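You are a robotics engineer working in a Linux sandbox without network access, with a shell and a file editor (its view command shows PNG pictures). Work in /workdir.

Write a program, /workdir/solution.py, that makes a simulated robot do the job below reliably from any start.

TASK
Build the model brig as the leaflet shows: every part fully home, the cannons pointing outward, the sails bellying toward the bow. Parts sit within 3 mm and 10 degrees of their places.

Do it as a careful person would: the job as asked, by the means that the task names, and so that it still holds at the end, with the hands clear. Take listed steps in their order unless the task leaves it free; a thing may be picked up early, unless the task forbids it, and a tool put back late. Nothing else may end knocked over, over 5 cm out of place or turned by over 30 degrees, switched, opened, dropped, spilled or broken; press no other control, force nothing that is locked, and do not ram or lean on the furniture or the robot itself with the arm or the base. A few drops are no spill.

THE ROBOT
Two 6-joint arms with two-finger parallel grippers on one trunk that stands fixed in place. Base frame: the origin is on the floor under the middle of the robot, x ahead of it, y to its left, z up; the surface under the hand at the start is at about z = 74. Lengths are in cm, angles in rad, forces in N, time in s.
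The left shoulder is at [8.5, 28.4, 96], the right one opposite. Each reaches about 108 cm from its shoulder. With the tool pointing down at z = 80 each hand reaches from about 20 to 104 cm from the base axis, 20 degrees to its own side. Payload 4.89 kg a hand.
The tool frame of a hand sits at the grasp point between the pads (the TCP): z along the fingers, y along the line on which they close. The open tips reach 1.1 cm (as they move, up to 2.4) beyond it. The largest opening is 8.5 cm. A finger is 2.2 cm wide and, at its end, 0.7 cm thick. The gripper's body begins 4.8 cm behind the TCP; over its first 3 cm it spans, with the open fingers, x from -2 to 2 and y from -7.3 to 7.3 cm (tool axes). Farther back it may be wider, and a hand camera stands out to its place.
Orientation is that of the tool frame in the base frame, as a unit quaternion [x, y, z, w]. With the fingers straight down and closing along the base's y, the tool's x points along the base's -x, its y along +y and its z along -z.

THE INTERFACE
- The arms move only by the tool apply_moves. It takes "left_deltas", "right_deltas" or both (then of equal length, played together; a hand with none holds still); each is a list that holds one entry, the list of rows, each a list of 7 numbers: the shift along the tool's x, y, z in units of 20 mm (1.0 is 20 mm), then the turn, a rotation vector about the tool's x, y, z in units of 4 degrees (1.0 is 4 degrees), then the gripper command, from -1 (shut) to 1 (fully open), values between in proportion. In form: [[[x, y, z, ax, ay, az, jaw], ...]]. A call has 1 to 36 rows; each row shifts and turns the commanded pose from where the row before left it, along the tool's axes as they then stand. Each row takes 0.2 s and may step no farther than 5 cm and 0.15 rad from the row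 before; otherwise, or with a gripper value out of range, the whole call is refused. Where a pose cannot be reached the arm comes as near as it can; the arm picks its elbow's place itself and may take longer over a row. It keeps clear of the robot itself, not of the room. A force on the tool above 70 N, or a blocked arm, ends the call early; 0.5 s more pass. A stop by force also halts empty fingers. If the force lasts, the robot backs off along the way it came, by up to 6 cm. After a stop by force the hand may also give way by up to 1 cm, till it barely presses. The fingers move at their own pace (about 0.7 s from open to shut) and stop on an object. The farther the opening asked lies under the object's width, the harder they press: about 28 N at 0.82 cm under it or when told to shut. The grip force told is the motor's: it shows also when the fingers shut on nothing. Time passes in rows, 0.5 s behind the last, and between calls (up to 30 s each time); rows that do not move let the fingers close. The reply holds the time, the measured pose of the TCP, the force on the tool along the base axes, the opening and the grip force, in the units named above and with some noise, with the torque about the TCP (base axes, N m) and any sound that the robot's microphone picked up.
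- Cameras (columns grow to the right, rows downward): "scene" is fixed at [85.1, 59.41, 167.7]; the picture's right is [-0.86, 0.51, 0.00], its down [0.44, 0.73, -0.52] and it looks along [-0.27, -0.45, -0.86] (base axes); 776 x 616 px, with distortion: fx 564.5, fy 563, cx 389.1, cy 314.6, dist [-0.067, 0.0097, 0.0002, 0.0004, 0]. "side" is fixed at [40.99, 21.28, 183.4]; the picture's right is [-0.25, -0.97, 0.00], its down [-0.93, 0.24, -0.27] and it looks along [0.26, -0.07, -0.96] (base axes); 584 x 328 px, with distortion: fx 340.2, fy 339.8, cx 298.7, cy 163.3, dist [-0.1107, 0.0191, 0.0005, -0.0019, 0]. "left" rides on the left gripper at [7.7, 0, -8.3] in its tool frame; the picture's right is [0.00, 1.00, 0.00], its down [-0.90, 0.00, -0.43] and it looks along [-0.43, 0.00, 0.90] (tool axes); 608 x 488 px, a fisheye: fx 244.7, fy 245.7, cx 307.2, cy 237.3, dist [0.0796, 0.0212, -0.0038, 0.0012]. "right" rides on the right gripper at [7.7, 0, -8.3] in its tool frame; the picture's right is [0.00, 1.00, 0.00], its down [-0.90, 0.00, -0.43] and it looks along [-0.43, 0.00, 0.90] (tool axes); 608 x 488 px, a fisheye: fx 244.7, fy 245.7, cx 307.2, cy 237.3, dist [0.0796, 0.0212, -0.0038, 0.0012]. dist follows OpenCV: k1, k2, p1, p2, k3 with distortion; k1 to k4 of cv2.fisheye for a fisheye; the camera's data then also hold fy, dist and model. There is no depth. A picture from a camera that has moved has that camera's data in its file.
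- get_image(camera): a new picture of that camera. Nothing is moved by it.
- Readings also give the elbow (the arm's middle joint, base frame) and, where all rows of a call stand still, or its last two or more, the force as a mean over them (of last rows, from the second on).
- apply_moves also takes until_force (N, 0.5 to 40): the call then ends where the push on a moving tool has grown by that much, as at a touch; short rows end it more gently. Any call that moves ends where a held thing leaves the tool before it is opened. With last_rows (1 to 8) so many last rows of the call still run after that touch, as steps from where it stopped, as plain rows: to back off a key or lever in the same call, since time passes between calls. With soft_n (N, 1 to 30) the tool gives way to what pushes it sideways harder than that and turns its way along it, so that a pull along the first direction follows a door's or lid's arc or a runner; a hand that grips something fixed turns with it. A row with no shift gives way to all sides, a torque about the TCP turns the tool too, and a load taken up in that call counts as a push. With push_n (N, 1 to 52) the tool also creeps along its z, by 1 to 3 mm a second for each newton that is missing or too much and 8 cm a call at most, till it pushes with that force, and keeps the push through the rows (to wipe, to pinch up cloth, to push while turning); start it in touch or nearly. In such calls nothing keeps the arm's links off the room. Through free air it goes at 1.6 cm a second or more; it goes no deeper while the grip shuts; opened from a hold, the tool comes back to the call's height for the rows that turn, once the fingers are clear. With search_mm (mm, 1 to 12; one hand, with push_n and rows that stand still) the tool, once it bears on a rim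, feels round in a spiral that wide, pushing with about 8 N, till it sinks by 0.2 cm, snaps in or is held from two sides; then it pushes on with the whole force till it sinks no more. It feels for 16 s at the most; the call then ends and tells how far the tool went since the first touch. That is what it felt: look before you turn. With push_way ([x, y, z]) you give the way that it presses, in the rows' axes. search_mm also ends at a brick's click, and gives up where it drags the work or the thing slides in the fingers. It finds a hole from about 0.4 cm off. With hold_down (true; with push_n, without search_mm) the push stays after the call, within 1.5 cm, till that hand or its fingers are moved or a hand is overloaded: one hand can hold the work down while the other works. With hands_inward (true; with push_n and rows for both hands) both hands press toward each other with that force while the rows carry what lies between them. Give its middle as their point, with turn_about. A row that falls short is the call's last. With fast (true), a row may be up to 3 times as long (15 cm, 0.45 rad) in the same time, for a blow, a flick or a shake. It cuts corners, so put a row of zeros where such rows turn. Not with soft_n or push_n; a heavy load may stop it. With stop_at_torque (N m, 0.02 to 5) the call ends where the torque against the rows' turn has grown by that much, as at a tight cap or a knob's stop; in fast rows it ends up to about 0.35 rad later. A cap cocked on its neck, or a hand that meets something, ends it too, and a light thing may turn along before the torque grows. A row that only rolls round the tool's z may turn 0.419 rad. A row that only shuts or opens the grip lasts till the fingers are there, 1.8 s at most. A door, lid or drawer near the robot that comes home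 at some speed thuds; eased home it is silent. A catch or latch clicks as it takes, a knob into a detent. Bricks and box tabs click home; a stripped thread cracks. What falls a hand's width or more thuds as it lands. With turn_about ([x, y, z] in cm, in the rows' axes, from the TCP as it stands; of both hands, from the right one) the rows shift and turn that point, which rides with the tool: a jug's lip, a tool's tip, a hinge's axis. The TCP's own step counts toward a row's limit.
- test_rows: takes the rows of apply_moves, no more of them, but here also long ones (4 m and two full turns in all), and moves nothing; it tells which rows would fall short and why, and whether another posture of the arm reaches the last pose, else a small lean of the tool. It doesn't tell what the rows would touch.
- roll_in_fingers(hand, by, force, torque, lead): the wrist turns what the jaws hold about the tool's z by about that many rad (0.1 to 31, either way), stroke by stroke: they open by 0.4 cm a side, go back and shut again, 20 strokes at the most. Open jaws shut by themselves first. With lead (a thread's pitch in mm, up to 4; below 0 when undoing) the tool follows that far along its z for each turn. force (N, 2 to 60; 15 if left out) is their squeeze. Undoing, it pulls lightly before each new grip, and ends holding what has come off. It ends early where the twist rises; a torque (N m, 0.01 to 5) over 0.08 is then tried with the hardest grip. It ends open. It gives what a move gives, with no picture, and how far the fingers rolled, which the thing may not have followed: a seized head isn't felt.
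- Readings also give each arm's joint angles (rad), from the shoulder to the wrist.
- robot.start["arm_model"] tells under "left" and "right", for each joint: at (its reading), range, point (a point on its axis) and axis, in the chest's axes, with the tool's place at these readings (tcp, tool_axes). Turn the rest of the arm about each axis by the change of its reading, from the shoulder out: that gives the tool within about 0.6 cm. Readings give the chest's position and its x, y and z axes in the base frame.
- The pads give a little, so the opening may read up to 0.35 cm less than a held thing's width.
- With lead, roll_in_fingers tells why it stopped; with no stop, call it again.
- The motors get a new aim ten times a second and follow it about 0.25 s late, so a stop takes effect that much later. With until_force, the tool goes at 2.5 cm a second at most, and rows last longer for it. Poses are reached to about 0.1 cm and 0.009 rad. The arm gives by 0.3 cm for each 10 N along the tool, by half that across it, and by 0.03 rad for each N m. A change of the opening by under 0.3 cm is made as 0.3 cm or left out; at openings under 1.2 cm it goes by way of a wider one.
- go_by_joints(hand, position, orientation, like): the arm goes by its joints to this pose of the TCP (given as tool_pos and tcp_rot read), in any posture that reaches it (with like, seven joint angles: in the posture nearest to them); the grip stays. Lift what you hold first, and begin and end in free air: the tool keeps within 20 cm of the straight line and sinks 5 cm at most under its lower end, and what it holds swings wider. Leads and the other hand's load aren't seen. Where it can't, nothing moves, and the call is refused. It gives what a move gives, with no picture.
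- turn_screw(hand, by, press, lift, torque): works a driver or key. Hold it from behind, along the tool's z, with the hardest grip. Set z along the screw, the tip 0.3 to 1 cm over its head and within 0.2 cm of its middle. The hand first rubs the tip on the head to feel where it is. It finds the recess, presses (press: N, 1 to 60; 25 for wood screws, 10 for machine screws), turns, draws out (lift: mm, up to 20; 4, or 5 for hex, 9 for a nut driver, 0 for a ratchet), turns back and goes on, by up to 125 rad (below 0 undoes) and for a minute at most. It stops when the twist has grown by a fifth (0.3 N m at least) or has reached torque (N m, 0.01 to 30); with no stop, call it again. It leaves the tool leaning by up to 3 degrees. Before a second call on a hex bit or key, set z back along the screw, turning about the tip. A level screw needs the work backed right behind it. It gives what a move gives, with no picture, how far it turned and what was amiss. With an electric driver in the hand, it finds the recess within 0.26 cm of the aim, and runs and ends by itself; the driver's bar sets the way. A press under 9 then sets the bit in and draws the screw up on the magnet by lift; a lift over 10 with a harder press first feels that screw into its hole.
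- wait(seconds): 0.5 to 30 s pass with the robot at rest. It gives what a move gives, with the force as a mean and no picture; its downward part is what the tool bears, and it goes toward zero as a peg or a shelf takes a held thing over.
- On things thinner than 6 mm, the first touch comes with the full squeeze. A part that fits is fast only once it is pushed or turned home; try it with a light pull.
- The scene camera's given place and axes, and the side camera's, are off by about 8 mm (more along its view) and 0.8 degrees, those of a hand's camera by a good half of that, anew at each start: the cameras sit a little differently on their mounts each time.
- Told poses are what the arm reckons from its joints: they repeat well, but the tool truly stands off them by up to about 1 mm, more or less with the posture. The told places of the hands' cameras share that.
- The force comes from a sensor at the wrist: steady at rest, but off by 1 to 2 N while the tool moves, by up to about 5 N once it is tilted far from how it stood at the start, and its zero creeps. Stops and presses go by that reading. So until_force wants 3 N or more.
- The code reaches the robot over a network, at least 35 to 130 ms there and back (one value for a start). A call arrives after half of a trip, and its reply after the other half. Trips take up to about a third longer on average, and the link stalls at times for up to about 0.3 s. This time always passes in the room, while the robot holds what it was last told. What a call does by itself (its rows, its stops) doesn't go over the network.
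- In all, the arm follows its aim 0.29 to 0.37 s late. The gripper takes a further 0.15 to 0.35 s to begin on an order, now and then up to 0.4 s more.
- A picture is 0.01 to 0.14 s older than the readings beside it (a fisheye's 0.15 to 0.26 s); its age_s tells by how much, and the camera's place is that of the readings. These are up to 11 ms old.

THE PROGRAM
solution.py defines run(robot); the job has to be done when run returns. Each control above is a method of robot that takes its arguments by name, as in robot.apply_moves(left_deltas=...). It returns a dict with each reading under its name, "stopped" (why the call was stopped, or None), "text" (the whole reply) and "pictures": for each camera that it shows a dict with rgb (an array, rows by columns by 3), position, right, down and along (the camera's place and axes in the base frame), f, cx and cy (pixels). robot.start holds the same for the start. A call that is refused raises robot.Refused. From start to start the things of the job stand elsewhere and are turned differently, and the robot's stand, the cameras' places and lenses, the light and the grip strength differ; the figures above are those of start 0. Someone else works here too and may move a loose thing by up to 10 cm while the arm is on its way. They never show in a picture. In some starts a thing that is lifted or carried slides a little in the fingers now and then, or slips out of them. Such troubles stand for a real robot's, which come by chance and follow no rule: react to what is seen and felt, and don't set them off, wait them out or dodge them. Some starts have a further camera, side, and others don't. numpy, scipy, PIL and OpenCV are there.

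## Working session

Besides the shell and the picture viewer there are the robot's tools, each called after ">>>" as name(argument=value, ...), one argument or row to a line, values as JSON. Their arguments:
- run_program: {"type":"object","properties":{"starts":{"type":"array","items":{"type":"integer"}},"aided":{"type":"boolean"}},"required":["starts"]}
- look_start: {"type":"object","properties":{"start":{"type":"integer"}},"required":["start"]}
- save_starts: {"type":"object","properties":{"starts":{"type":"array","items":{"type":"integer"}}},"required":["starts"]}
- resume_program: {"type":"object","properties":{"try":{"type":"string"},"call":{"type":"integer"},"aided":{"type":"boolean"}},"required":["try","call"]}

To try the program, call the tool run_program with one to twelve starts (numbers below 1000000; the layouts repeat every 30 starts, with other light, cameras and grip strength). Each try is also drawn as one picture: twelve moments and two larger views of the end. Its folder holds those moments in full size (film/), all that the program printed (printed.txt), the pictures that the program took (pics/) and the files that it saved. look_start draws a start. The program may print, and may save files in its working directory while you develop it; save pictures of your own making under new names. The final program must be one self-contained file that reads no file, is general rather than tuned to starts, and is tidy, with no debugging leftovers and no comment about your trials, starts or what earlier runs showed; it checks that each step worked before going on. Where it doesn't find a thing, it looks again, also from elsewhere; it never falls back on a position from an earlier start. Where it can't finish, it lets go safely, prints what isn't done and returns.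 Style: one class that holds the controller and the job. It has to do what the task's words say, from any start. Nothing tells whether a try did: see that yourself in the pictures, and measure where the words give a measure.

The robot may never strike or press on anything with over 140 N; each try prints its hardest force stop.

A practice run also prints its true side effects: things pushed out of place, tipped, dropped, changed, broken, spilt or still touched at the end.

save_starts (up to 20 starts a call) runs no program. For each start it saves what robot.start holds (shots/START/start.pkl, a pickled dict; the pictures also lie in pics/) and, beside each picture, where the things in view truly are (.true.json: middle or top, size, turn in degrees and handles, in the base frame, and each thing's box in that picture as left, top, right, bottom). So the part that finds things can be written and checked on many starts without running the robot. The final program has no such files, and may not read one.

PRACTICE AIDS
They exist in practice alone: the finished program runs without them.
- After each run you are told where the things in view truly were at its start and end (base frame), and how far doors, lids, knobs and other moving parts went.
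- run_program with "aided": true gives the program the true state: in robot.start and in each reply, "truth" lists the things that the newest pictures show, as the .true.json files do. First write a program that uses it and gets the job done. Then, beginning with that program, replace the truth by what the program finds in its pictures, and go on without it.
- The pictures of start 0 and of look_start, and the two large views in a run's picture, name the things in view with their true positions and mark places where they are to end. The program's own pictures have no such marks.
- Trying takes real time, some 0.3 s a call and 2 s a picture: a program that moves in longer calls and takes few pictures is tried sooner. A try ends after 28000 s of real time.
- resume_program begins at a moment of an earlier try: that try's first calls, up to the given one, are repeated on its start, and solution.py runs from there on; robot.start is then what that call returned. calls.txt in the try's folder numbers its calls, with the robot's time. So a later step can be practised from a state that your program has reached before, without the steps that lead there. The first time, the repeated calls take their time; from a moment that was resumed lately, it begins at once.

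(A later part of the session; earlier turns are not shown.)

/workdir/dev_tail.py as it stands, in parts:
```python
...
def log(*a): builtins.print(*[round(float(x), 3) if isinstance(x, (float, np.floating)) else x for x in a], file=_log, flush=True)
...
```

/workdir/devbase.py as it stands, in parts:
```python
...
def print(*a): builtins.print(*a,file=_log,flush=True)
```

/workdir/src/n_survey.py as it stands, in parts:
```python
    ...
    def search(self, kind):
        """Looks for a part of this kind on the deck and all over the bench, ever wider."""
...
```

```bash
cd /workdir; cat runs/013_start33/log.txt | cut -c1-200; cat > sumlog.py <<'E'
import sys,re
full='-v' in sys.argv
def sq(l): return re.sub(r'\s+',' ',l).replace('[ ','[').replace(' ]',']')
for run in [a for a in sys.argv[1:] if a!='-v']:
    print('##',run); line=''; odd=False; t=0
    def flush():
        if line and (full or odd): print(line)
    for l in open(f'runs/{run}/log.txt'):
        l=sq(l.rstrip()); w=l.split()
        if not w: continue
        if l.startswith('====='):
            flush(); m=re.search(r'===== (\D+) (SEAT|RELAY) \[.*\] (left|right) cost (\S+) w (\S+)',l); line=f't{t} {m[1]} {m[2][0]} {m[3][0]} c{float(m[4]):.1f} w{m[5]}:'; odd=False
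        elif l.startswith(' ['):
            m=re.search(r't=(\d+)',l); t=m[1] if m else t
            if re.search(r' w [-\d.]+ \S',l):
                msg=re.split(r' w [-\d.]+ ',l)[-1]
                if 'as much as was asked' not in msg and 'search' not in msg and 'felt' not in msg: line+=f' STOP{w[0]}'+msg[:80]; odd=True
        elif w[0]=='approach': line+=f' A{float(w[1]):.2f}'; odd|=float(w[1])<0.3
        elif w[0]=='refit_load': line+=f' L{float(w[1]):.2f}'+l[l.index('['):l.index(']')+1]; odd|=float(w[1])<0.2
        elif w[0]=='rims': line+=f' R{w[1]}/{float(w[2]):.2f}'; odd|=float(w[2])<0.3
        elif w[0]=='support': line+=f' S{float(w[1]):.2f}'; odd|=float(w[1])<0.25
        elif w[0] in('touch','searched','repushed'): line+=f' {w[0][0]}{float(w[1]):.2f}'; odd|=w[0]=='repushed' and abs(float(w[1]))>0.3
        elif w[0]=='pushed': line+=f' p{w[1]}:{float(w[2]):.2f}/{float(w[4]):.2f}'+('' if w[5]=='True' else ' LOOSE'); odd|=w[5]!='True'
        elif w[0]=='seated':
            m=re.search(r' ([\d.]+) (\[.*?\]) (\[.*\])',l); line+=f' H{float(m[1]):.2f}{m[2]}'+(m[3] if max(abs(float(x)) for x in m[3][1:-1].split())>2 else ''); odd|=float(m[1])<0.25 or max(abs(float(x)) for x in m[2][1:-1].split())>0.2
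        elif w[0]=='found':
            if 'EXAMINE' in line or 'RESCAN' in line or 'SWEEP' in line and 'SEAT' in line: line+=' F:'+re.sub(r'\] \[.*\]',']',l[7:])
        elif w[0]=='DISCOVER': pass
        elif w[0]=='EXAMINE': line+=' EXAMINE'
        elif w[0]=='SWEEP' and not line: pass
        elif w[0]=='cpu': flush(); line=''; print('end t',t,l)
        else: line+=' '+l[:150]; odd=True
    flush()
E
python3 sumlog.py -v 013_start34 013_start35 013_start45
```

```text
  [1] t=3 l 10  [ 37.94  61.98 105.98] F [-0.1, -0.1, 0.1] w 8.52 
  [2] t=7 r 15  [84.44 28.34 97.5 ] F [1.1, -0.6, -1.6] w 8.52 
  [3] picture 0 right
  [4] t=13 r 25  [ 37.66 -61.86 105.64] F [0.8, 0.2, -0.6] w 8.52 
cpu 1.0
## 013_start34
 EXAMINE F:cannon [49.69 11.52 74.82] up 1.00 sc 22 sh 0.56 UNSURE
t87 cannon S l c0.6 w1.6: A0.56 L0.44[0.04 0.02 0.] R238/0.91 t0.01 p22:-0.09/-0.09 r-0.16 H0.53[-0.02 -0.04 0.03]
t121 cannon S l c0.6 w1.6: A0.61 L0.55[-0. -0.05 0.] R237/0.91 t0.00 p22:-0.13/-0.13 r-0.17 H0.52[0.02 0.02 0.02]
t146 cannon S l c0.6 w1.6: A0.65 L0.61[-0.05 0. -0.] R288/0.93 t-0.04 p22:-0.10/-0.10 r-0.20 H0.53[-0. 0. 0.03]
t174 cannon S l c1.2 w1.6: A0.57 L0.64[-0.04 -0.01 -0.] R243/0.93 t0.01 p22:-0.12/-0.12 r-0.18 H0.43[0. -0.02 0.02]
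t206 boat S l c0.1 w2.2: A0.77 L0.71[-0.05 -0.02 -0.01] R143/0.91 t-0.03 p22:-0.34/-0.34 r-0.68 H0.77[-0.04 0.02 0.02]
t232 deck house S l c0.4 w4.2: A0.59 L0.75[-0.05 -0. -0.01] R72/0.91 t-0.05 p22:-0.17/-0.18 r-0.28 H0.62[-0.03 0.01 -0.01]
t262 helm S l c0.4 w1.8: A0.57 STOP[158]stopped in row 11 (left hand): the held thing left the tool; the commanded pose  SOUND heard thud RESCAN F:helm [61.48 0.02 74.8] up 1.00 sc 16 sh 0.45 sure FAILED helm
t285 helm S l c0.4 w1.8: A0.50 L0.63[0.07 0. 0.] R145/0.70 t-0.03 p22:-0.19/-0.19 r-0.25 H0.59[0.02 0.02 -0.]
t321 mast S r c0.1 w0.8: A0.58 L0.55[-0.16 0. -0.] R81/0.90 t-0.13 p22:-0.17/-0.17 r-0.24 H0.60[0. -0.05 0.]
t357 mast S r c0.3 w0.8: A0.64 L0.60[0.03 -0.01 -0.] R116/0.79 t-0.00 p22:-0.01/-0.01 r-0.02 H0.56[0.04 -0.03 -0.01]
t390 wide sail S l c0.6 w1.64: A0.63 L0.54[-0.04 0.01 -0.01] S0.55 t-0.09 p22:-0.32/-0.30 r-0.54 H0.59[-0.04 0.01 -0.02]
t429 wide sail S l c0.6 w1.64: A0.66 L0.55[0.03 -0.01 -0.] S0.50 t-0.06 p22:-0.10/-0.08 r-0.32 H0.66[-0.01 0.02 -0.] EXAMINE F:topmast [84.85 -27.49 75.71] up -0.15 sc 32 sh 0.59 UNSURE
t466 topmast S r c0.1 w0.6: A0.54 L0.64[-0.03 -0. 0.] S0.55 t-0.08 p22:-0.15/-0.11 r-0.18 H0.62[-0.09 -0.04 -0.01]
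t503 topmast R r c1.8 w0.92: A0.60 SET_DOWN L0.59[-0. 0.01 0.04] EXAMINE F:topmast [54.85 2.37 76.47] up -0.17 sc 39 sh 0.70 UNSURE
t543 topmast S l c2.5 w0.6: A0.74 FAILED topmast EXAMINE F:topmast [54.92 2.49 76.48] up -0.17 sc 39 sh 0.69 UNSURE
t575 topmast S r c2.6 w0.6: A0.75 L0.67[0.01 0.04 0.02] S0.55 t-0.17 p22:-0.22/-0.18 r-0.25 H0.69[0.02 -0.07 -0.09]
t614 narrow sail S l c0.6 w1.44: A0.63 L0.43[-0.05 -0. -0.] S0.64 t-0.00 p22:-0.26/-0.26 r-0.62 H0.57[0.1 0.08 0.01]
t652 narrow sail S l c0.7 w1.44: A0.65 L0.41[0.01 -0. 0.] S0.70 t-0.12 p22:-0.16/-0.15 r-0.18 H0.59[0.02 0.06 -0.]
t686 pennant S r c0.3 w1.4: A0.47 L0.63[0.01 -0.01 0.] S0.51 t-0.04 p22:-0.13/-0.05 r-0.14 H0.47[0.04 0.02 -0.]
t724 pennant S l c0.3 w1.4: A0.45 L0.56[0.01 0. 0.] S0.77 t0.08 p22:-0.04/0.04 r-0.05 H0.45[-0.08 0.02 -0.01]
end t 765 cpu 23.038
## 013_start35
t71 cannon S r c0.6 w1.6: A0.33 L0.36[-0.03 -0.05 0.] R234/0.87 t0.02 p22:-0.01/-0.01 r-0.01 H0.47[0.01 0. 0.02]
t109 cannon S l c0.6 w1.6: GONE [array([51.46, 5.02, 74.82])] RESCAN F:cannon [53.31 -2.97 74.8] up 1.00 sc 16 sh 0.36 UNSURE FAILED cannon EXAMINE F:cannon [53.33 -2.93 74.81] up 1.00 sc 20 sh 0.39 sure
t136 cannon S r c0.6 w1.6: A0.41 L0.34[-0.05 -0.03 -0.] R222/0.87 t-0.02 p22:-0.05/-0.05 r-0.05 H0.43[0.01 -0.04 0.03]
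t169 cannon S r c0.8 w1.6: A0.33 L0.41[0.14 -0.05 0.] R281/0.90 t0.86 STOP[105]stopped in row 2 (right hand): it sank and bears again, or is held from two side s0.34 p22:0.31/0.31 r0.30 H0.40[0.02 -0.03 0.02]
t200 cannon R l c2.8 w4.1: A0.46 SET_DOWN L0.54[-0.08 0.08 -0.] EXAMINE F:cannon [49. 0.11 74.82] up 1.00 sc 22 sh 0.43 sure
t240 cannon S r c0.7 w1.6: A0.38 L0.41[-0.01 -0.03 0.] R259/0.90 t0.00 p22:-0.01/0.00 r-0.01 H0.38[-0. -0.04 0.02]
t277 boat S r c0.1 w2.2: A0.71 L0.45[-0.02 -0.02 -0.01] R164/0.83 t-0.02 p22:-0.12/-0.12 r-0.29 H0.66[0. -0.02 0.02] EXAMINE F:deck house [45.68 -25.29 74.75] up 1.00 sc 99 sh 0.59 UNSURE
t314 deck house S r c0.4 w4.2: A0.56 L0.57[-0.02 -0.03 -0.03] R67/0.71 t-0.06 p22:-0.07/-0.07 r-0.08 H0.58[0.02 0.02 -0.01] EXAMINE F:helm [51.93 -50.94 74.81] up 0.00 sc 13 sh 0.41 UNSURE
t356 helm R r c4.8 w2.9: A0.46 SET_DOWN L0.44[0.08 -0.07 0.] EXAMINE F:helm [48.91 0.11 74.81] up 1.00 sc 20 sh 0.35 UNSURE
t393 helm S l c0.4 w1.8: A0.53 L0.41[-0.01 -0.06 0.] R103/0.75 t-0.03 p22:-0.03/-0.03 r-0.04 H0.49[0.03 0.03 0.]
t428 mast S r c0.1 w0.8: A0.52 L0.47[0.06 0.01 -0.] R12/0.77 t1.94 STOP[243]stopped in row 2 (right hand): it sank and bears again, or is held from two side s-0.04 p22:-0.04/-0.04 r-0.04 H0.50[-0. -0.02 0.]
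t459 mast S r c0.1 w0.8: A0.51 L0.48[0.08 -0.04 -0.] R82/0.66 t-0.06 p22:-0.07/-0.07 r-0.08 H0.55[-0.03 -0.06 -0.]
t488 wide sail S l c0.6 w1.64: A0.56 L0.38[-0.05 0. 0.] S0.44 t0.03 p22:-0.04/-0.02 r-0.05 H0.53[-0.05 0.08 -0.03]
t522 wide sail S l c0.7 w1.64: A0.56 L0.48[-0.07 -0.01 0.] S0.45 t-0.03 p22:-0.05/-0.03 r-0.06 H0.52[0. 0.05 -0.] EXAMINE F:topmast [47.8 -47.31 74.77] up 1.00 sc 39 sh 0.50 UNSURE
t566 topmast S r c0.1 w0.6: A0.51 L0.50[-0.03 -0.02 0.] S0.46 t-0.09 p22:-0.17/-0.12 r-0.17 H0.52[-0.02 -0.03 -0.]
t596 topmast S r c0.1 w0.6: A0.56 L0.53[0.03 -0.04 0.] S0.49 t-0.09 p22:-0.13/-0.07 r-0.15 H0.38[0.17 0.07 -0.]
t626 narrow sail S l c0.6 w1.44: A0.57 L0.37[0.01 -0.05 0.] S0.65 t0.01 p22:-0.05/-0.06 r-0.06 H0.50[0.11 0.03 0.01]
t664 narrow sail S l c0.8 w1.44: A0.56 L0.32[0.1 0. 0.01] S0.61 t0.10 p22:0.07/0.06 r0.06 H0.40[0.12 0.01 0.01] EXAMINE F:pennant [50.01 -39.76 74.76] up 1.00 sc 14 sh 0.43 sure
t711 pennant S r c0.2 w1.4: A0.40 L0.39[-0.02 0. -0.] S0.40 t-0.07 p22:-0.14/-0.06 r-0.16 H0.42[0. -0.02 -0.]
t742 pennant S r c0.3 w1.4: A0.36 L0.44[-0.04 -0.03 0.] S0.64 t-0.10 p22:-0.21/-0.11 r-0.22 H0.36[0.12 0.01 0.02]
end t 780 cpu 30.614
## 013_start45
 EXAMINE F:cannon [69.11 44.84 74.74] up -0.00 sc 24 sh 0.59 UNSURE
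t96 cannon S l c0.7 w1.6: A0.54 L0.47[-0.03 -0.05 0.] R277/0.85 t-0.03 p22:-0.09/-0.09 r-0.09 H0.45[0.01 0.04 -0.]
t123 cannon S l c0.7 w1.6: A0.48 L0.54[-0.02 -0.01 0.] R317/0.90 t-0.03 p22:-0.15/-0.15 r-0.16 H0.44[0.04 -0.03 0.01]
t153 cannon S l c1.2 w1.6: A0.63 L0.44[-0.02 -0.05 0.] R281/0.89 t-0.01 p22:-0.08/-0.10 r-0.10 H0.45[0. 0.01 0.03]
t183 cannon R l c4.9 w4.1: A0.49 SET_DOWN L0.38[0.12 0.05 0.] EXAMINE F:cannon [57.47 5.05 74.82] up 1.00 sc 20 sh 0.49 sure
t221 cannon S r c0.7 w1.6: A0.57 L0.50[-0.05 -0.05 -0.] R157/0.90 t-0.02 p22:-0.21/-0.20 r-0.21 H0.48[0.03 0.03 0.01]
t252 boat S r c0.2 w2.2: A0.79 L0.53[-0.04 -0.02 -0.01] R84/0.86 t-0.03 p22:-0.34/-0.33 r-0.62 H0.72[-0.01 0.01 0.03]
t277 deck house S l c0.5 w4.2: A0.54 L0.64[0.02 -0.01 -0.02] R91/0.76 t-0.04 p22:-0.32/-0.32 r-0.55 H0.57[-0.01 0.01 0.01]
t315 helm S l c0.4 w1.8: A0.52 L0.56[0.03 -0.01 -0.] R110/0.56 t-0.05 p22:-0.48/-0.48 r-0.52 H0.51[0.06 0.01 -0.01]
t346 mast S r c0.1 w0.8: A0.54 L0.59[-0.05 -0.06 -0.] R53/0.88 t-0.04 p22:-0.26/-0.25 r-0.25 H0.57[-0.02 -0.03 0.]
t382 mast S r c0.4 w0.8: A0.57 L0.57[0.05 -0.06 -0.01] R101/0.68 t1.90 s-0.26 p22:-0.27/-0.26 r-0.27 H0.58[-0.01 -0.05 -0.] EXAMINE F:wide sail [78. 36.94 79.97] up 1.00 sc 169 sh 0.73 sure
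t437 wide sail S l c0.6 w1.64: A0.55 L0.48[-0.07 -0.03 0.01] S0.45 t-0.04 p22:-0.31/-0.29 r-0.60 H0.44[0. 0.04 -0.01]
t473 wide sail S l c0.9 w1.64: A0.54 L0.48[-0. 0.01 0.01] S0.43 t-0.09 p22:-0.28/-0.26 r-0.47 H0.54[-0.02 0.04 -0.02]
t505 topmast S r c0.2 w0.6: A0.62 L0.55[0. -0.07 0.] S0.49 t-0.11 p22:-0.26/-0.22 r-0.27 H0.59[-0.05 -0.11 -0.01]
t541 topmast S r c0.5 w0.6: A0.60 L0.61[0.02 -0.08 -0.01] S0.55 t1.05 s-0.23 p22:-0.51/-0.46 r-0.52 H0.56[-0.02 -0.06 -0.03]
t588 narrow sail S l c0.7 w1.44: A0.56 L0.53[-0.01 -0.04 0.] S0.61 t1.95 STOP[316]stopped in row 2 (left hand): it sank and bears again, or is held from two sides s-0.26 p22:-0.50/-0.49 r-0.83 H0.56[0.11 0.02 0.03]
t627 narrow sail S r c1.6 w1.44: A0.46 L0.26[0.08 -0.06 0.01] S0.62 t1.88 STOP[335]stopped in row 2 (right hand): it sank and bears again, or is held from two side s-0.35 p22:-0.72/-0.72 r-1.00 H0.50[0.11 0.03 0.01] EXAMINE F:pennant [73.99 -43.63 74.76] up 1.00 sc 14 sh 0.48 UNSURE EXAMINE F:pennant [85.2 -38.92 74.75] up 1.00 sc 11 sh 0.45 UNSURE
t688 pennant S r c0.3 w1.4: A0.40 L0.54[-0.04 -0.05 0.] S0.68 t-0.04 p22:-0.40/-0.30 r-0.43 H0.43[0.09 -0.02 0.02]
t720 pennant S r c1.3 w1.4: A0.49 L0.55[0.01 -0.05 0.] S0.72 t-0.05 p22:-0.14/-0.08 r-0.17 H0.50[0.02 0.02 0.01]
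end t 760 cpu 28.152
```

View /workdir/runs/013_start34/film.png

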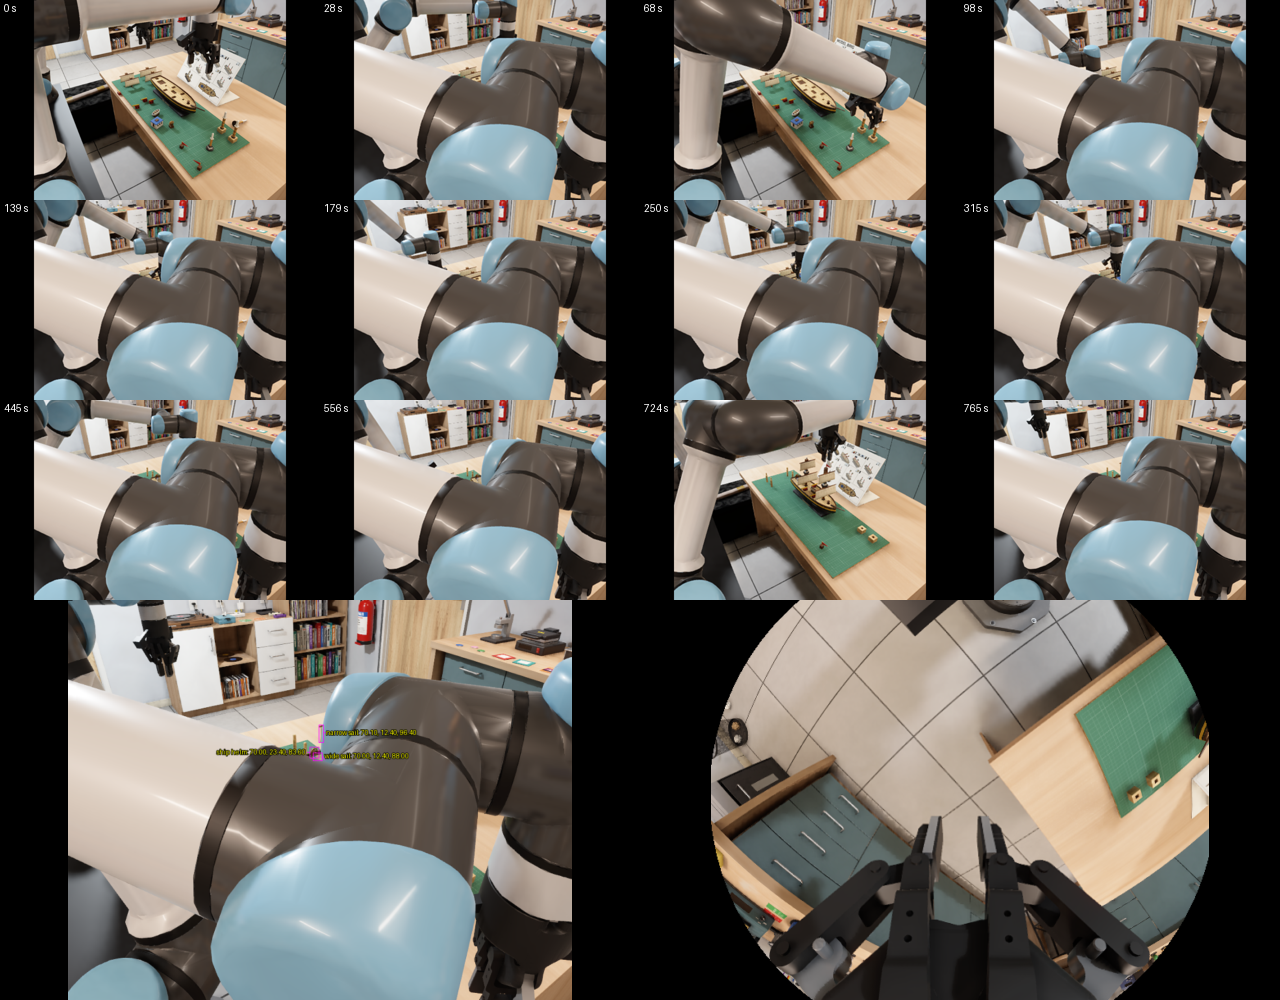

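```bash
cd /workdir && ls && wc -l src/* && cat mk.sh && cat src/g_bench.py
```

```text
__pycache__
cam.py
col.npy
col1.py
col2.py
col3.py
deckfit.pkl
deckfit.py
deckfit2.py
dev_head.py
dev_tail.py
devbase.py
devlib.py
dims.py
exp_tail.py
lib.py
meas.py
meas2.py
mk.sh
mont.py
old
pics
rect.py
runs
shots
solution.py
src
start0
sumlog.py
t1.py
t2.py
t3.py
t4.py
t5.py
t6.py
t7.py
t8.py
t9.py
v
   77 src/a_geom.py
  138 src/b_shape.py
  146 src/c_kit.py
  108 src/d_arm.py
   54 src/e_view.py
  111 src/f_edges.py
   98 src/g_bench.py
  234 src/h_parts.py
  189 src/m_job.py
  165 src/n_survey.py
  110 src/p_plan.py
  215 src/q_do.py
 1645 total
#!/bin/bash
cd /workdir; cat src/a_*.py dev_head.py src/[b-y]_*.py dev_tail.py > solution.py; python3 -m py_compile solution.py
# ------------------------------------------------------------------ hull, mat and leaflet

def level_grid(middle, size, cell, height):
    """Points of a level grid; rows run with y and columns with x."""
    x, y = np.meshgrid(*[middle[i] + np.arange(-size[i] / 2, size[i] / 2, cell) for i in (0, 1)])
    return np.dstack([x, y, np.full(x.shape, height)])


def rectified(view, grid, others=()):
    """The view's balanced colours drawn on a grid, and where it sees the grid."""
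    coarse = grid[1::3, 1::3]
    seen = sees(view, coarse.reshape(-1, 3), others).reshape(coarse.shape[:2])
    seen = np.pad(seen.repeat(3, 0).repeat(3, 1), (0, 2))[:grid.shape[0], :grid.shape[1]]
    return sample(view.smooth, project(view, grid)) * view.gains, seen


def mosaic(views, grid):
    """The views' colours on a grid, the nearer ones counting for more; grey where none sees it."""
    total, count = np.full(grid.shape, 1e-4), np.full(grid.shape[:2], 1e-6)
    for view in views:
        colours, seen = rectified(view, grid)
        weight = seen * (20 / norm(grid - view.pose[:3, 3])) ** 4
        total += weight[..., None] * colours
        count += weight
    return np.float32(total / count[..., None])


def find_pattern(image, grid, area, patches, yaws):
    """The pose at which patches (corners, value) on a dark area best match an image, and how well."""
    cell = grid[0, 1, 0] - grid[0, 0, 0]
    half = int(norm(area).max() / cell) + 1

    def match(yaw):
        pattern, within = np.zeros((2, 2 * half + 1, 2 * half + 1), np.float32)
        for canvas, corners, value in [(within, area, 1)] + [(pattern, *patch) for patch in patches]:
            pixels = carry(spin(Z, yaw), corners)[:, :2] / cell + half
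            cv2.fillConvexPoly(canvas, cv2.convexHull(np.int32(pixels * 16)), value, shift=4)
        pattern = (pattern - pattern[within > 0].mean()) * within
        sums = [cv2.matchTemplate(a, b, cv2.TM_CCORR) for a, b in ((image, pattern), (image, within), (image ** 2, within))]
        scatter = np.maximum(sums[2] - sums[1] ** 2 / within.sum(), 0.01 * within.sum())
        _, best, _, (column, row) = cv2.minMaxLoc(np.float32(sums[0] / np.sqrt(scatter * (pattern ** 2).sum())))
        return best, yaw, tuple(grid[row + half, column + half])

    best, yaw, at = max(map(match, max(map(match, yaws))[1] + np.arange(-4, 5)))
    return pose(at) @ spin(Z, yaw), best


def find_hull(views, near=None):
    """The hull's pose, by its light deck with the dark pockets, and how well that matches."""
    grid = level_grid((75, 5), (100, 140), 0.4, DECK_TOP) if near is None else level_grid(near[:, 3], (72, 72), 0.4, DECK_TOP)
    yaws = range(0, 360, 6) if near is None else np.degrees(turn_of(near)[2]) + np.arange(-30, 31, 6)
    deck = mirrored(np.c_[GUNWALE, np.zeros(len(GUNWALE))], Y)
    pockets = [(box(sx - 0.4, sy - 0.4, 0, 0, x, y), 0) for x, y, sx, sy in itertools.chain(*POCKETS.values())]
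    return find_pattern(mosaic(views, grid)[..., 0] / 110, grid, deck * (1.08, 1.3, 1),
                        [(deck * (0.97, 0.9, 1), 1)] + pockets, yaws)


def find_mat(views, hull):
    """The pose of the green mat under the hull, with x away from the robot."""
    grid = level_grid(hull[:, 3], (130, 136), 0.4, MAT_TOP - 0.2)
    green = -2.5 * np.clip(tones(mosaic(views, grid))[..., 1], -0.35, 0.05)
    area, mat = box(*(2 * MAT_HALF + 4), 0, 0), box(*(2 * MAT_HALF - 0.4), 0, 0)
    return nudged(find_pattern(green, grid, area, [(mat, 1)], range(-60, 61, 5))[0], 0.2 * Z)


def find_leaflet(views, mat):
    """The pose of the leaflet's lower edge, white on the table behind the mat, and how well that matches."""
    grid = level_grid(carry(mat, (MAT_HALF[0] + 8) * X), (76, 110), 0.4, TABLE_TOP)
    _, redness, yellowness = np.moveaxis(tones(mosaic(views, grid)), -1, 0)
    white = -4 * np.clip(abs(redness) + abs(yellowness), 0.1, 0.35)
    return find_pattern(white, grid, box(5, 50, 0, 0), [(box(2.5, 42, 0, 0, 1.25), 1)], range(-42, 43, 6))


def over_mat(mat, points, margin):
    return (abs((points[..., :2] - mat[:2, 3]) @ mat[:2, :2]) < MAT_HALF + margin).all(-1)


def bench_ground(mat, middle, half):
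    """A stretch of the mat and the table: how high its points lie, and what they show."""
    def shows(points):
        on_table = (points[..., :2] - mat[:2, 3]) @ mat[:2, 0] > -MAT_HALF[0] - TABLE_LIP
        return np.where(over_mat(mat, points, -0.6), ON_MAT, ON_TABLE * on_table)
    return Record(level=MAT_TOP, low=middle[:2] - half, high=middle[:2] + half, shows=shows,
                  height=lambda points: np.where(over_mat(mat, points, -0.3), MAT_TOP, TABLE_TOP))


def deck_ground(hull):
    """The same for the deck."""
    def shows(points):
        x, y, _ = np.moveaxis(carry(inverse(hull), points), -1, 0)
        bare = abs(y) < np.interp(x, *GUNWALE.T, left=0, right=0) - 0.5
        for at_x, at_y, sx, sy in itertools.chain(*POCKETS.values()):
            bare &= (abs(x - at_x) > sx / 2 + 0.1) | (abs(y - at_y) > sy / 2 + 0.1)
        return ON_DECK * bare
    return Record(level=DECK_TOP, low=hull[:2, 3] - 20, high=hull[:2, 3] + 20, shows=shows,
                  height=lambda points: np.full(points.shape[:-1], DECK_TOP))
```

```bash
cd /workdir && cat src/m_job.py src/n_survey.py
```

```text
# -------------------------------------------------------------------------------- the job

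def fixture(shape, place):
    return Record(kind=None, shape=shape, place=place, loose=False)


class BrigBuilder:
    """Drives both arms and builds the brig."""

    def __init__(self, robot):
        self.robot, self.reading = robot, robot.start
        self.kinds = make_kinds()
        self.steps = make_seats(self.kinds)
        self.seats = list(itertools.chain(*self.steps))
        self.jaw = dict.fromkeys(HANDS, FULL_OPENING)
        self.mount = dict.fromkeys(HANDS, np.eye(4))
        self.load = dict.fromkeys(HANDS)
        self.hull = fixture(make_shape(hull_pieces(), 0.5), None)
        self.mat = None
        self.things = []
        self.cloud = None

    # ---- the robot

    def tool(self, hand):
        tool = pose(self.reading[hand + '_tool_pos'])
        tool[:3, :3] = Rotation.from_quat(self.reading[hand + '_tcp_rot']).as_matrix()
        return tool

    def width(self, hand):
        return self.reading[hand + '_grip_width']

    def follow(self, hand, poses, **options):
        """Takes the tool through these poses, one to a row. Tells whether it got through unstopped."""
        jaw = float(np.clip(2 * self.jaw[hand] / FULL_OPENING - 1, -1, 1))
        steps = [inverse(a) @ b for a, b in zip([self.tool(hand)] + poses, poses)]
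        rows = [[*map(float, step[:3, 3] / 2), *map(float, np.degrees(turn_of(step)) / 4), jaw] for step in steps]
        for first in range(0, len(rows), 36):
            self.reading = self.robot.apply_moves(**{hand + '_deltas': [rows[first:first + 36]]}, **options)
            if self.reading['stopped']:
                return False
        return True

    def move(self, hand, goal, stride=2.0, **options):
        return self.follow(hand, between(self.tool(hand), goal, stride) + [goal], **options)

    def set_jaw(self, hand, opening):
        self.jaw[hand] = min(opening, FULL_OPENING)
        self.follow(hand, [self.tool(hand)])

    def view_of(self, hand, picture):
        screens = [(hand_solid(self.width(hand)).screen, self.tool(hand))]
        other = HANDS[hand == 'left']
        return make_view(picture, self.mount[hand], screens + [(hand_solid(self.width(other)), self.tool(other))])

    def snap(self, hand):
        return self.view_of(hand, self.robot.get_image(camera=hand)['pictures'][hand])

    # ---- what is in the way

    def add(self, thing):
        self.things.append(thing)
        self.cloud = None

    def remove(self, thing):
        self.things = [other for other in self.things if other is not thing]
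        self.cloud = None

    def relocate(self, thing, place):
        thing.place, self.cloud = place, None

    def solids(self, *skip):
        return [(thing.shape, thing.place) for thing in self.things if not any(thing is s for s in skip)]

    def floor(self, points):
        """The height of the mat or the table under these points."""
        if self.mat is None:
            return np.full(points.shape[:-1], MAT_TOP)
        return np.where(over_mat(self.mat, points, 0.25), MAT_TOP, TABLE_TOP)

    def obstacles(self, skip=()):
        """Points all over the known things."""
        key = tuple(map(id, skip))
        self.cloud = self.cloud or {}
        if key not in self.cloud:
            clouds = [carry(place, shape.cloud) for shape, place in self.solids(*skip)]
            self.cloud[key] = np.vstack(clouds + [np.zeros((1, 3))]).astype(np.float32)
        return self.cloud[key]

    def room(self, hand, tool, opening, load=None, skip=()):
        """How far arm, hand and load would keep from everything, up to 3 cm; below 0 if out of reach."""
        posture = arm_posture(hand, tool)
        if posture is None:
            return -1.0
        room, cloud = 3.0, self.obstacles(skip)
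        bodies = [(hand_solid(opening), tool)] + ([(load.shape, tool @ load.grip)] if load else [])
        for solid, place in bodies:
            corners = carry(place, solid.corners)
            room = min(room, (corners[:, 2] - self.floor(corners)).min())
            near = cloud[cloud[:, 2] > corners[:, 2].min() - room]
            near = carry(inverse(place).astype(np.float32), near)
            near = near[((near > solid.corners.min(0) - room) & (near < solid.corners.max(0) + room)).all(1)]
            if len(near):
                room = min(room, distance(solid, near).min())
        lowest = posture.joints[:, 2].min()
        near = cloud[cloud[:, 2] > lowest - 10][::3]
        for a, b in zip(posture.joints, posture.joints[1:]):
            along = np.clip((near - a) @ (b - a) / norm(b - a) ** 2, 0, 1)
            room = min(room, norm(near - a - along[:, None] * (b - a)).min(initial=99) - 7)
        return min(room, lowest - MAT_TOP - 8)

    # ---- getting about

    def raised(self, hand, tool, height):
        """This pose at that height, drawn in toward the arm's foot as far as its reach demands."""
        inward = unit(np.array([6, 42 if hand == 'left' else -42, 0]) - tool[:3, 3] * (1, 1, 0))
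        poses = (nudged(tool, max(height - tool[2, 3], 0) * Z + pull * inward) for pull in range(0, 30, 2))
        return next((p for p in poses if arm_posture(hand, p)), tool)

    def route(self, hand, goal):
        """A clear way to the goal, as low as it may be; None if there is none."""
        start, load = self.tool(hand), self.load[hand]
        opening = self.width(hand) if load else max(self.width(hand), self.jaw[hand])
        ends = [(end[:3, 3], self.room(hand, end, opening, load)) for end in (start, goal)]

        def reachable(poses):
            postures = [arm_posture(hand, p) for p in poses]
            return all(postures) and all(abs(a.roll - b.roll) < 1 for a, b in zip(postures, postures[1:]))

        @functools.cache
        def leg(i, j):
            a, b = stops[i], stops[j]
            if np.allclose(a, b):
                return [], []
            for winding in (0, -1, 1):
                poses = between(a, b, 2.0, winding)
                if reachable([a] * bool(arm_posture(hand, a)) + poses):
                    checks = [[p, None] for first in range(4) for p in poses[first::4]]
                    return between(a, b, 3.5 if load else 4.5, winding) + [b], checks
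            return None

        def clear(checks, margin):
            for check in checks:
                if check[1] is None:
                    check[1] = self.room(hand, check[0], opening, load)
                if check[1] < min(margin, *[room - 0.1 + margin / 8 * norm(check[0][:3, 3] - at) for at, room in ends]):
                    return False
            return True

        stops, ways = [start, goal], [(0, 1)]
        for z in np.arange(min(start[2, 3], goal[2, 3]) + 3, 126, 4):
            n = len(stops)
            front = pose((45, (start[1, 3] + goal[1, 3]) / 2, z)) @ DOWN
            stops += [self.raised(hand, start, z), self.raised(hand, goal, z), front]
            ways.insert(n // 3 + 1, (0, n, n + 1, 1))
            ways += [(0, n, n + 2, n + 1, 1)] * int(z > 100)
        for margin, way in itertools.product((1.8, 0.9, 0.3), ways):
            legs = [leg(i, j) for i, j in zip(way, way[1:])]
            if all(legs) and all(clear(checks, margin) for _, checks in legs):
                return [p for poses, _ in legs for p in poses] + [goal]
        return None

    def park(self, hand):
        """Takes a hand to its own side, out of the other's way."""
        side = 1 if hand == 'left' else -1
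        goal = pose((38, 62 * side, 106)) @ spin(Z, 40 * side) @ DOWN
        if norm(self.tool(hand)[:3, 3] - goal[:3, 3]) > 3:
            poses = self.route(hand, goal)
            return bool(poses) and self.follow(hand, poses)
        return True

    def travel(self, hand, goal, opening=None):
        """Goes to a pose by a clear way, once the other hand is aside. Tells whether it arrived."""
        if opening is not None:
            self.jaw[hand] = min(opening, FULL_OPENING)
        poses = self.park(HANDS[hand == 'left']) and self.route(hand, goal)
        if not poses or not self.follow(hand, poses):
            return False
        return norm(self.tool(hand)[:3, 3] - goal[:3, 3]) < 1.5 and angle_between(self.tool(hand), goal) < 3

    def look(self, hand, target, away, yaw, tilt=0):
        """A picture of the target, from the clear pose that is nearest to the one asked for."""
        changes = itertools.product((0, 25, -25, 50, -50), (0, 12, 24, 36, -12), (0, 4, 8))
        for turn, lean, more in sorted(changes, key=lambda c: abs(c[0]) / 25 + abs(c[1]) / 12 + c[2] / 4):
            tool = aiming(target, away + more, yaw + turn, tilt + lean)
            if self.room(hand, tool, self.jaw[hand]) > 2.5 and self.travel(hand, tool):
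                return self.snap(hand)
        return None

    # ---- finding things

    def find_ship(self):
        """Finds the hull, and from its deck how each hand's camera sits. Gives the pictures taken."""
        views = [self.view_of(hand, self.robot.start['pictures'][hand]) for hand in HANDS]
        place, match = find_hull(views)
        for hand, y in (('left', 10), ('right', -10), ('left', 35), ('right', -35)):
            if match < 0.45:
                views += filter(None, [self.look(hand, np.array([68, y, DECK_TOP]), 34, 0)])
                place, match = find_hull(views)
        if match < 0.45:
            return []
        self.hull.place, views, places = place, [], []
        with self.keeping_high():
            for hand in HANDS[::-1]:
                own = []
                for x, *stance in ((0, 27, 0, 0), (4, 21, -80, 0), (-8, 22, -30, 25), (-4, 21, 80, 0), (6, 22, 30, 25)):
                    own += filter(None, [self.look(hand, carry(place, x * X), *stance)])
                if len(own) < 3:
                    return []
                fitted, self.mount[hand], share = calibrate(own, find_hull(own, place)[0])
                if share < 0.5:
                    return []
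                views, places = views + own, places + [fitted]
        apart = inverse(places[0]) @ places[1]
        self.hull.place = places[0] @ pose(apart[:3, 3] / 2, turn_of(apart) / 2)
        self.add(self.hull)
        return views

    @contextlib.contextmanager
    def keeping_high(self):
        """Keeps the hands above whatever may stand about the hull unseen."""
        guard = fixture(make_shape([(box(100, 40, -8, 5, 0, -5), 'mat')], 2), self.hull.place)
        self.add(guard)
        yield
        self.remove(guard)

    def sweep(self, spread=1.0, yaw=0):
        """Pictures from all over the mat, or spread wider."""
        spots = {'left': [(-8, 0), (-8, 19), (-8, 38), (10, 38), (10, 19)],
                 'right': [(10, 0), (10, -19), (10, -38), (-8, -38), (-8, -19)]}
        with self.keeping_high():
            views = [self.look(hand, carry(self.mat, np.array([x, y, 0]) * spread), 26, yaw)
                     for hand in HANDS for x, y in spots[hand]]
        return list(filter(None, views))

    def survey(self):
        """Finds the hull, the mat, the leaflet and the parts. Tells whether the hull was found."""
        views = self.find_ship() or self.find_ship()
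        if views:
            self.mat = find_mat(views, self.hull.place)
            views += self.sweep()
            self.mat = find_mat(views, self.hull.place)
            place, match = find_leaflet(views, self.mat)
            if match > 0.6:
                self.add(fixture(make_shape(leaflet_pieces(), 1.2), place))
            self.discover(views, bench_ground(self.mat, self.mat[:3, 3], MAT_HALF + 13))
        return bool(views)

    def loose(self, kind=None):
        return [thing for thing in self.things if thing.loose and (kind is None or thing.kind is kind)]

    def missing(self):
        """The kinds of the parts that are neither in their seats nor known to lie anywhere."""
        kinds = []
        for seats in self.steps:
            count = sum(seat.part is None for seat in seats) - len(self.loose(seats[0].kind))
            kinds += [seats[0].kind] * count
        return kinds

    def discover(self, views, ground):
        """Looks on some ground for the missing parts. Gives those found."""
        found = find_parts(self.missing(), views, ground, self.solids()) if views and self.missing() else []
        for thing in found:
            self.add(thing)
            stand = thing.rest.stand
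            if stand and not any(shape is stand.shape and norm(place[:2, 3] - thing.place[:2, 3]) < 1.5
                                 for shape, place in self.solids()):
                self.add(fixture(stand.shape, thing.place @ stand.place))
        return found

    def ground_at(self, point, half):
        if point[2] > DECK_TOP - 1:
            return deck_ground(self.hull.place)
        return bench_ground(self.mat, point, half)

    def forget_gone(self, views):
        """Forgets the loose parts whose places these pictures show to be bare. Gives those places."""
        gone = []
        for thing in self.loose():
            centre = carry(thing.place, thing.rest.centre)
            near = [view for view in views if norm(view.pose[:3, 3] - centre) < 35 and sees(view, centre[None])[0]]
            if near:
                ground = self.ground_at(thing.place[:3, 3], 0)
                charts = [make_chart(view, ground, self.solids(thing)) for view in near]
                if rate(thing.rest, thing.place[None], charts, trust(charts, np.float32([centre]), 4))[0] < -1.5:
                    self.remove(thing)
                    gone.append(thing.place[:3, 3])
        return gone

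    def look_round(self, point, away, tilt):
        """Pictures of a spot from three sides."""
        for hand in sorted(HANDS, key=lambda hand: norm(self.tool(hand)[:3, 3] - point)):
            views = list(filter(None, [self.look(hand, point, away, yaw, tilt) for yaw in (-55, 0, 55)]))
            if len(views) > 1:
                break
        return views

    def examine(self, thing):
        """Looks closely at a part whose lie is in doubt, and finds it anew."""
        centre = carry(thing.place, thing.rest.centre)
        views = self.look_round(centre, 12 + 1.5 * thing.shape.radius, 33)
        self.remove(thing)
        found = self.discover(views, self.ground_at(thing.place[:3, 3], 7))
        for other in found:
            other.sure = True
        if not any(other.kind is thing.kind for other in found):
            self.rescan(centre)

    def rescan(self, point):
        """Looks afresh at everything about a spot."""
        point = np.array([*point[:2], MAT_TOP])
        views = self.look_round(point, 25, 18)
        self.forget_gone(views)
        self.discover(views, bench_ground(self.mat, point, 17))

    def search(self, kind):
        """Looks for a part of this kind on the deck and all over the bench, ever wider."""
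        for spread, yaw in ((1.0, 0), (1.3, 45), (0.8, -45)):
            if not self.loose(kind):
                views = self.sweep(spread, yaw)
                self.forget_gone(views)
                self.discover(views, bench_ground(self.mat, self.mat[:3, 3], MAT_HALF + 20))
            if not self.loose(kind):
                views = [self.look_round(carry(self.hull.place, x * X), 24, 20) for x in (-11, 2, 12)]
                self.discover(list(itertools.chain(*views)), deck_ground(self.hull.place))

    def shift_ship(self, change):
        for thing in [self.hull] + [seat.part for seat in self.seats if seat.part]:
            self.relocate(thing, change @ thing.place)

    def sight_deck(self, view, at, others, reaches=(6, 3, 2, 1.5)):
        """Corrects the ship's pose by the pockets' rims about a point. Tells whether they were there."""
        stiffness, moved = springs((0.2, 0.2, 0.01), (0.02, 0.02, 0.5)), np.zeros(6)
        for reach in reaches:
            rims, gain, miss, clear = measure_rims(view, nudged(self.hull.place, moved[:3], moved[3:], at), reach, others)
            weights = 1 / (1 + (norm(rims - at) / 7) ** 2)
            moved += solve_robustly(np.c_[gain, np.cross(rims - at, gain)], miss, clear * weights, stiffness, moved,
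                                    0.3 * reach)
        share = (weights * clear * (abs(miss) < 1)).sum() / (weights.sum() + 3)
        self.note('rims', len(rims), share, moved)
        if share > 0.25:
            self.shift_ship(nudged(np.eye(4), moved[:3], moved[3:], at))
        return share > 0.25

    def refind_ship(self, hand):
        """Finds the hull anew when it is not where it was."""
        middle = self.hull.place[:3, 3]
        views = list(filter(None, [self.look(hand, middle, 32, yaw, 10) for yaw in (-40, 40)]))
        place, match = find_hull(views, self.hull.place)
        if match > 0.4:
            self.shift_ship(place @ inverse(self.hull.place))
            for view in views:
                self.sight_deck(view, place[:3, 3], self.solids(self.hull), (8, 6, 4, 3, 2.5))
```

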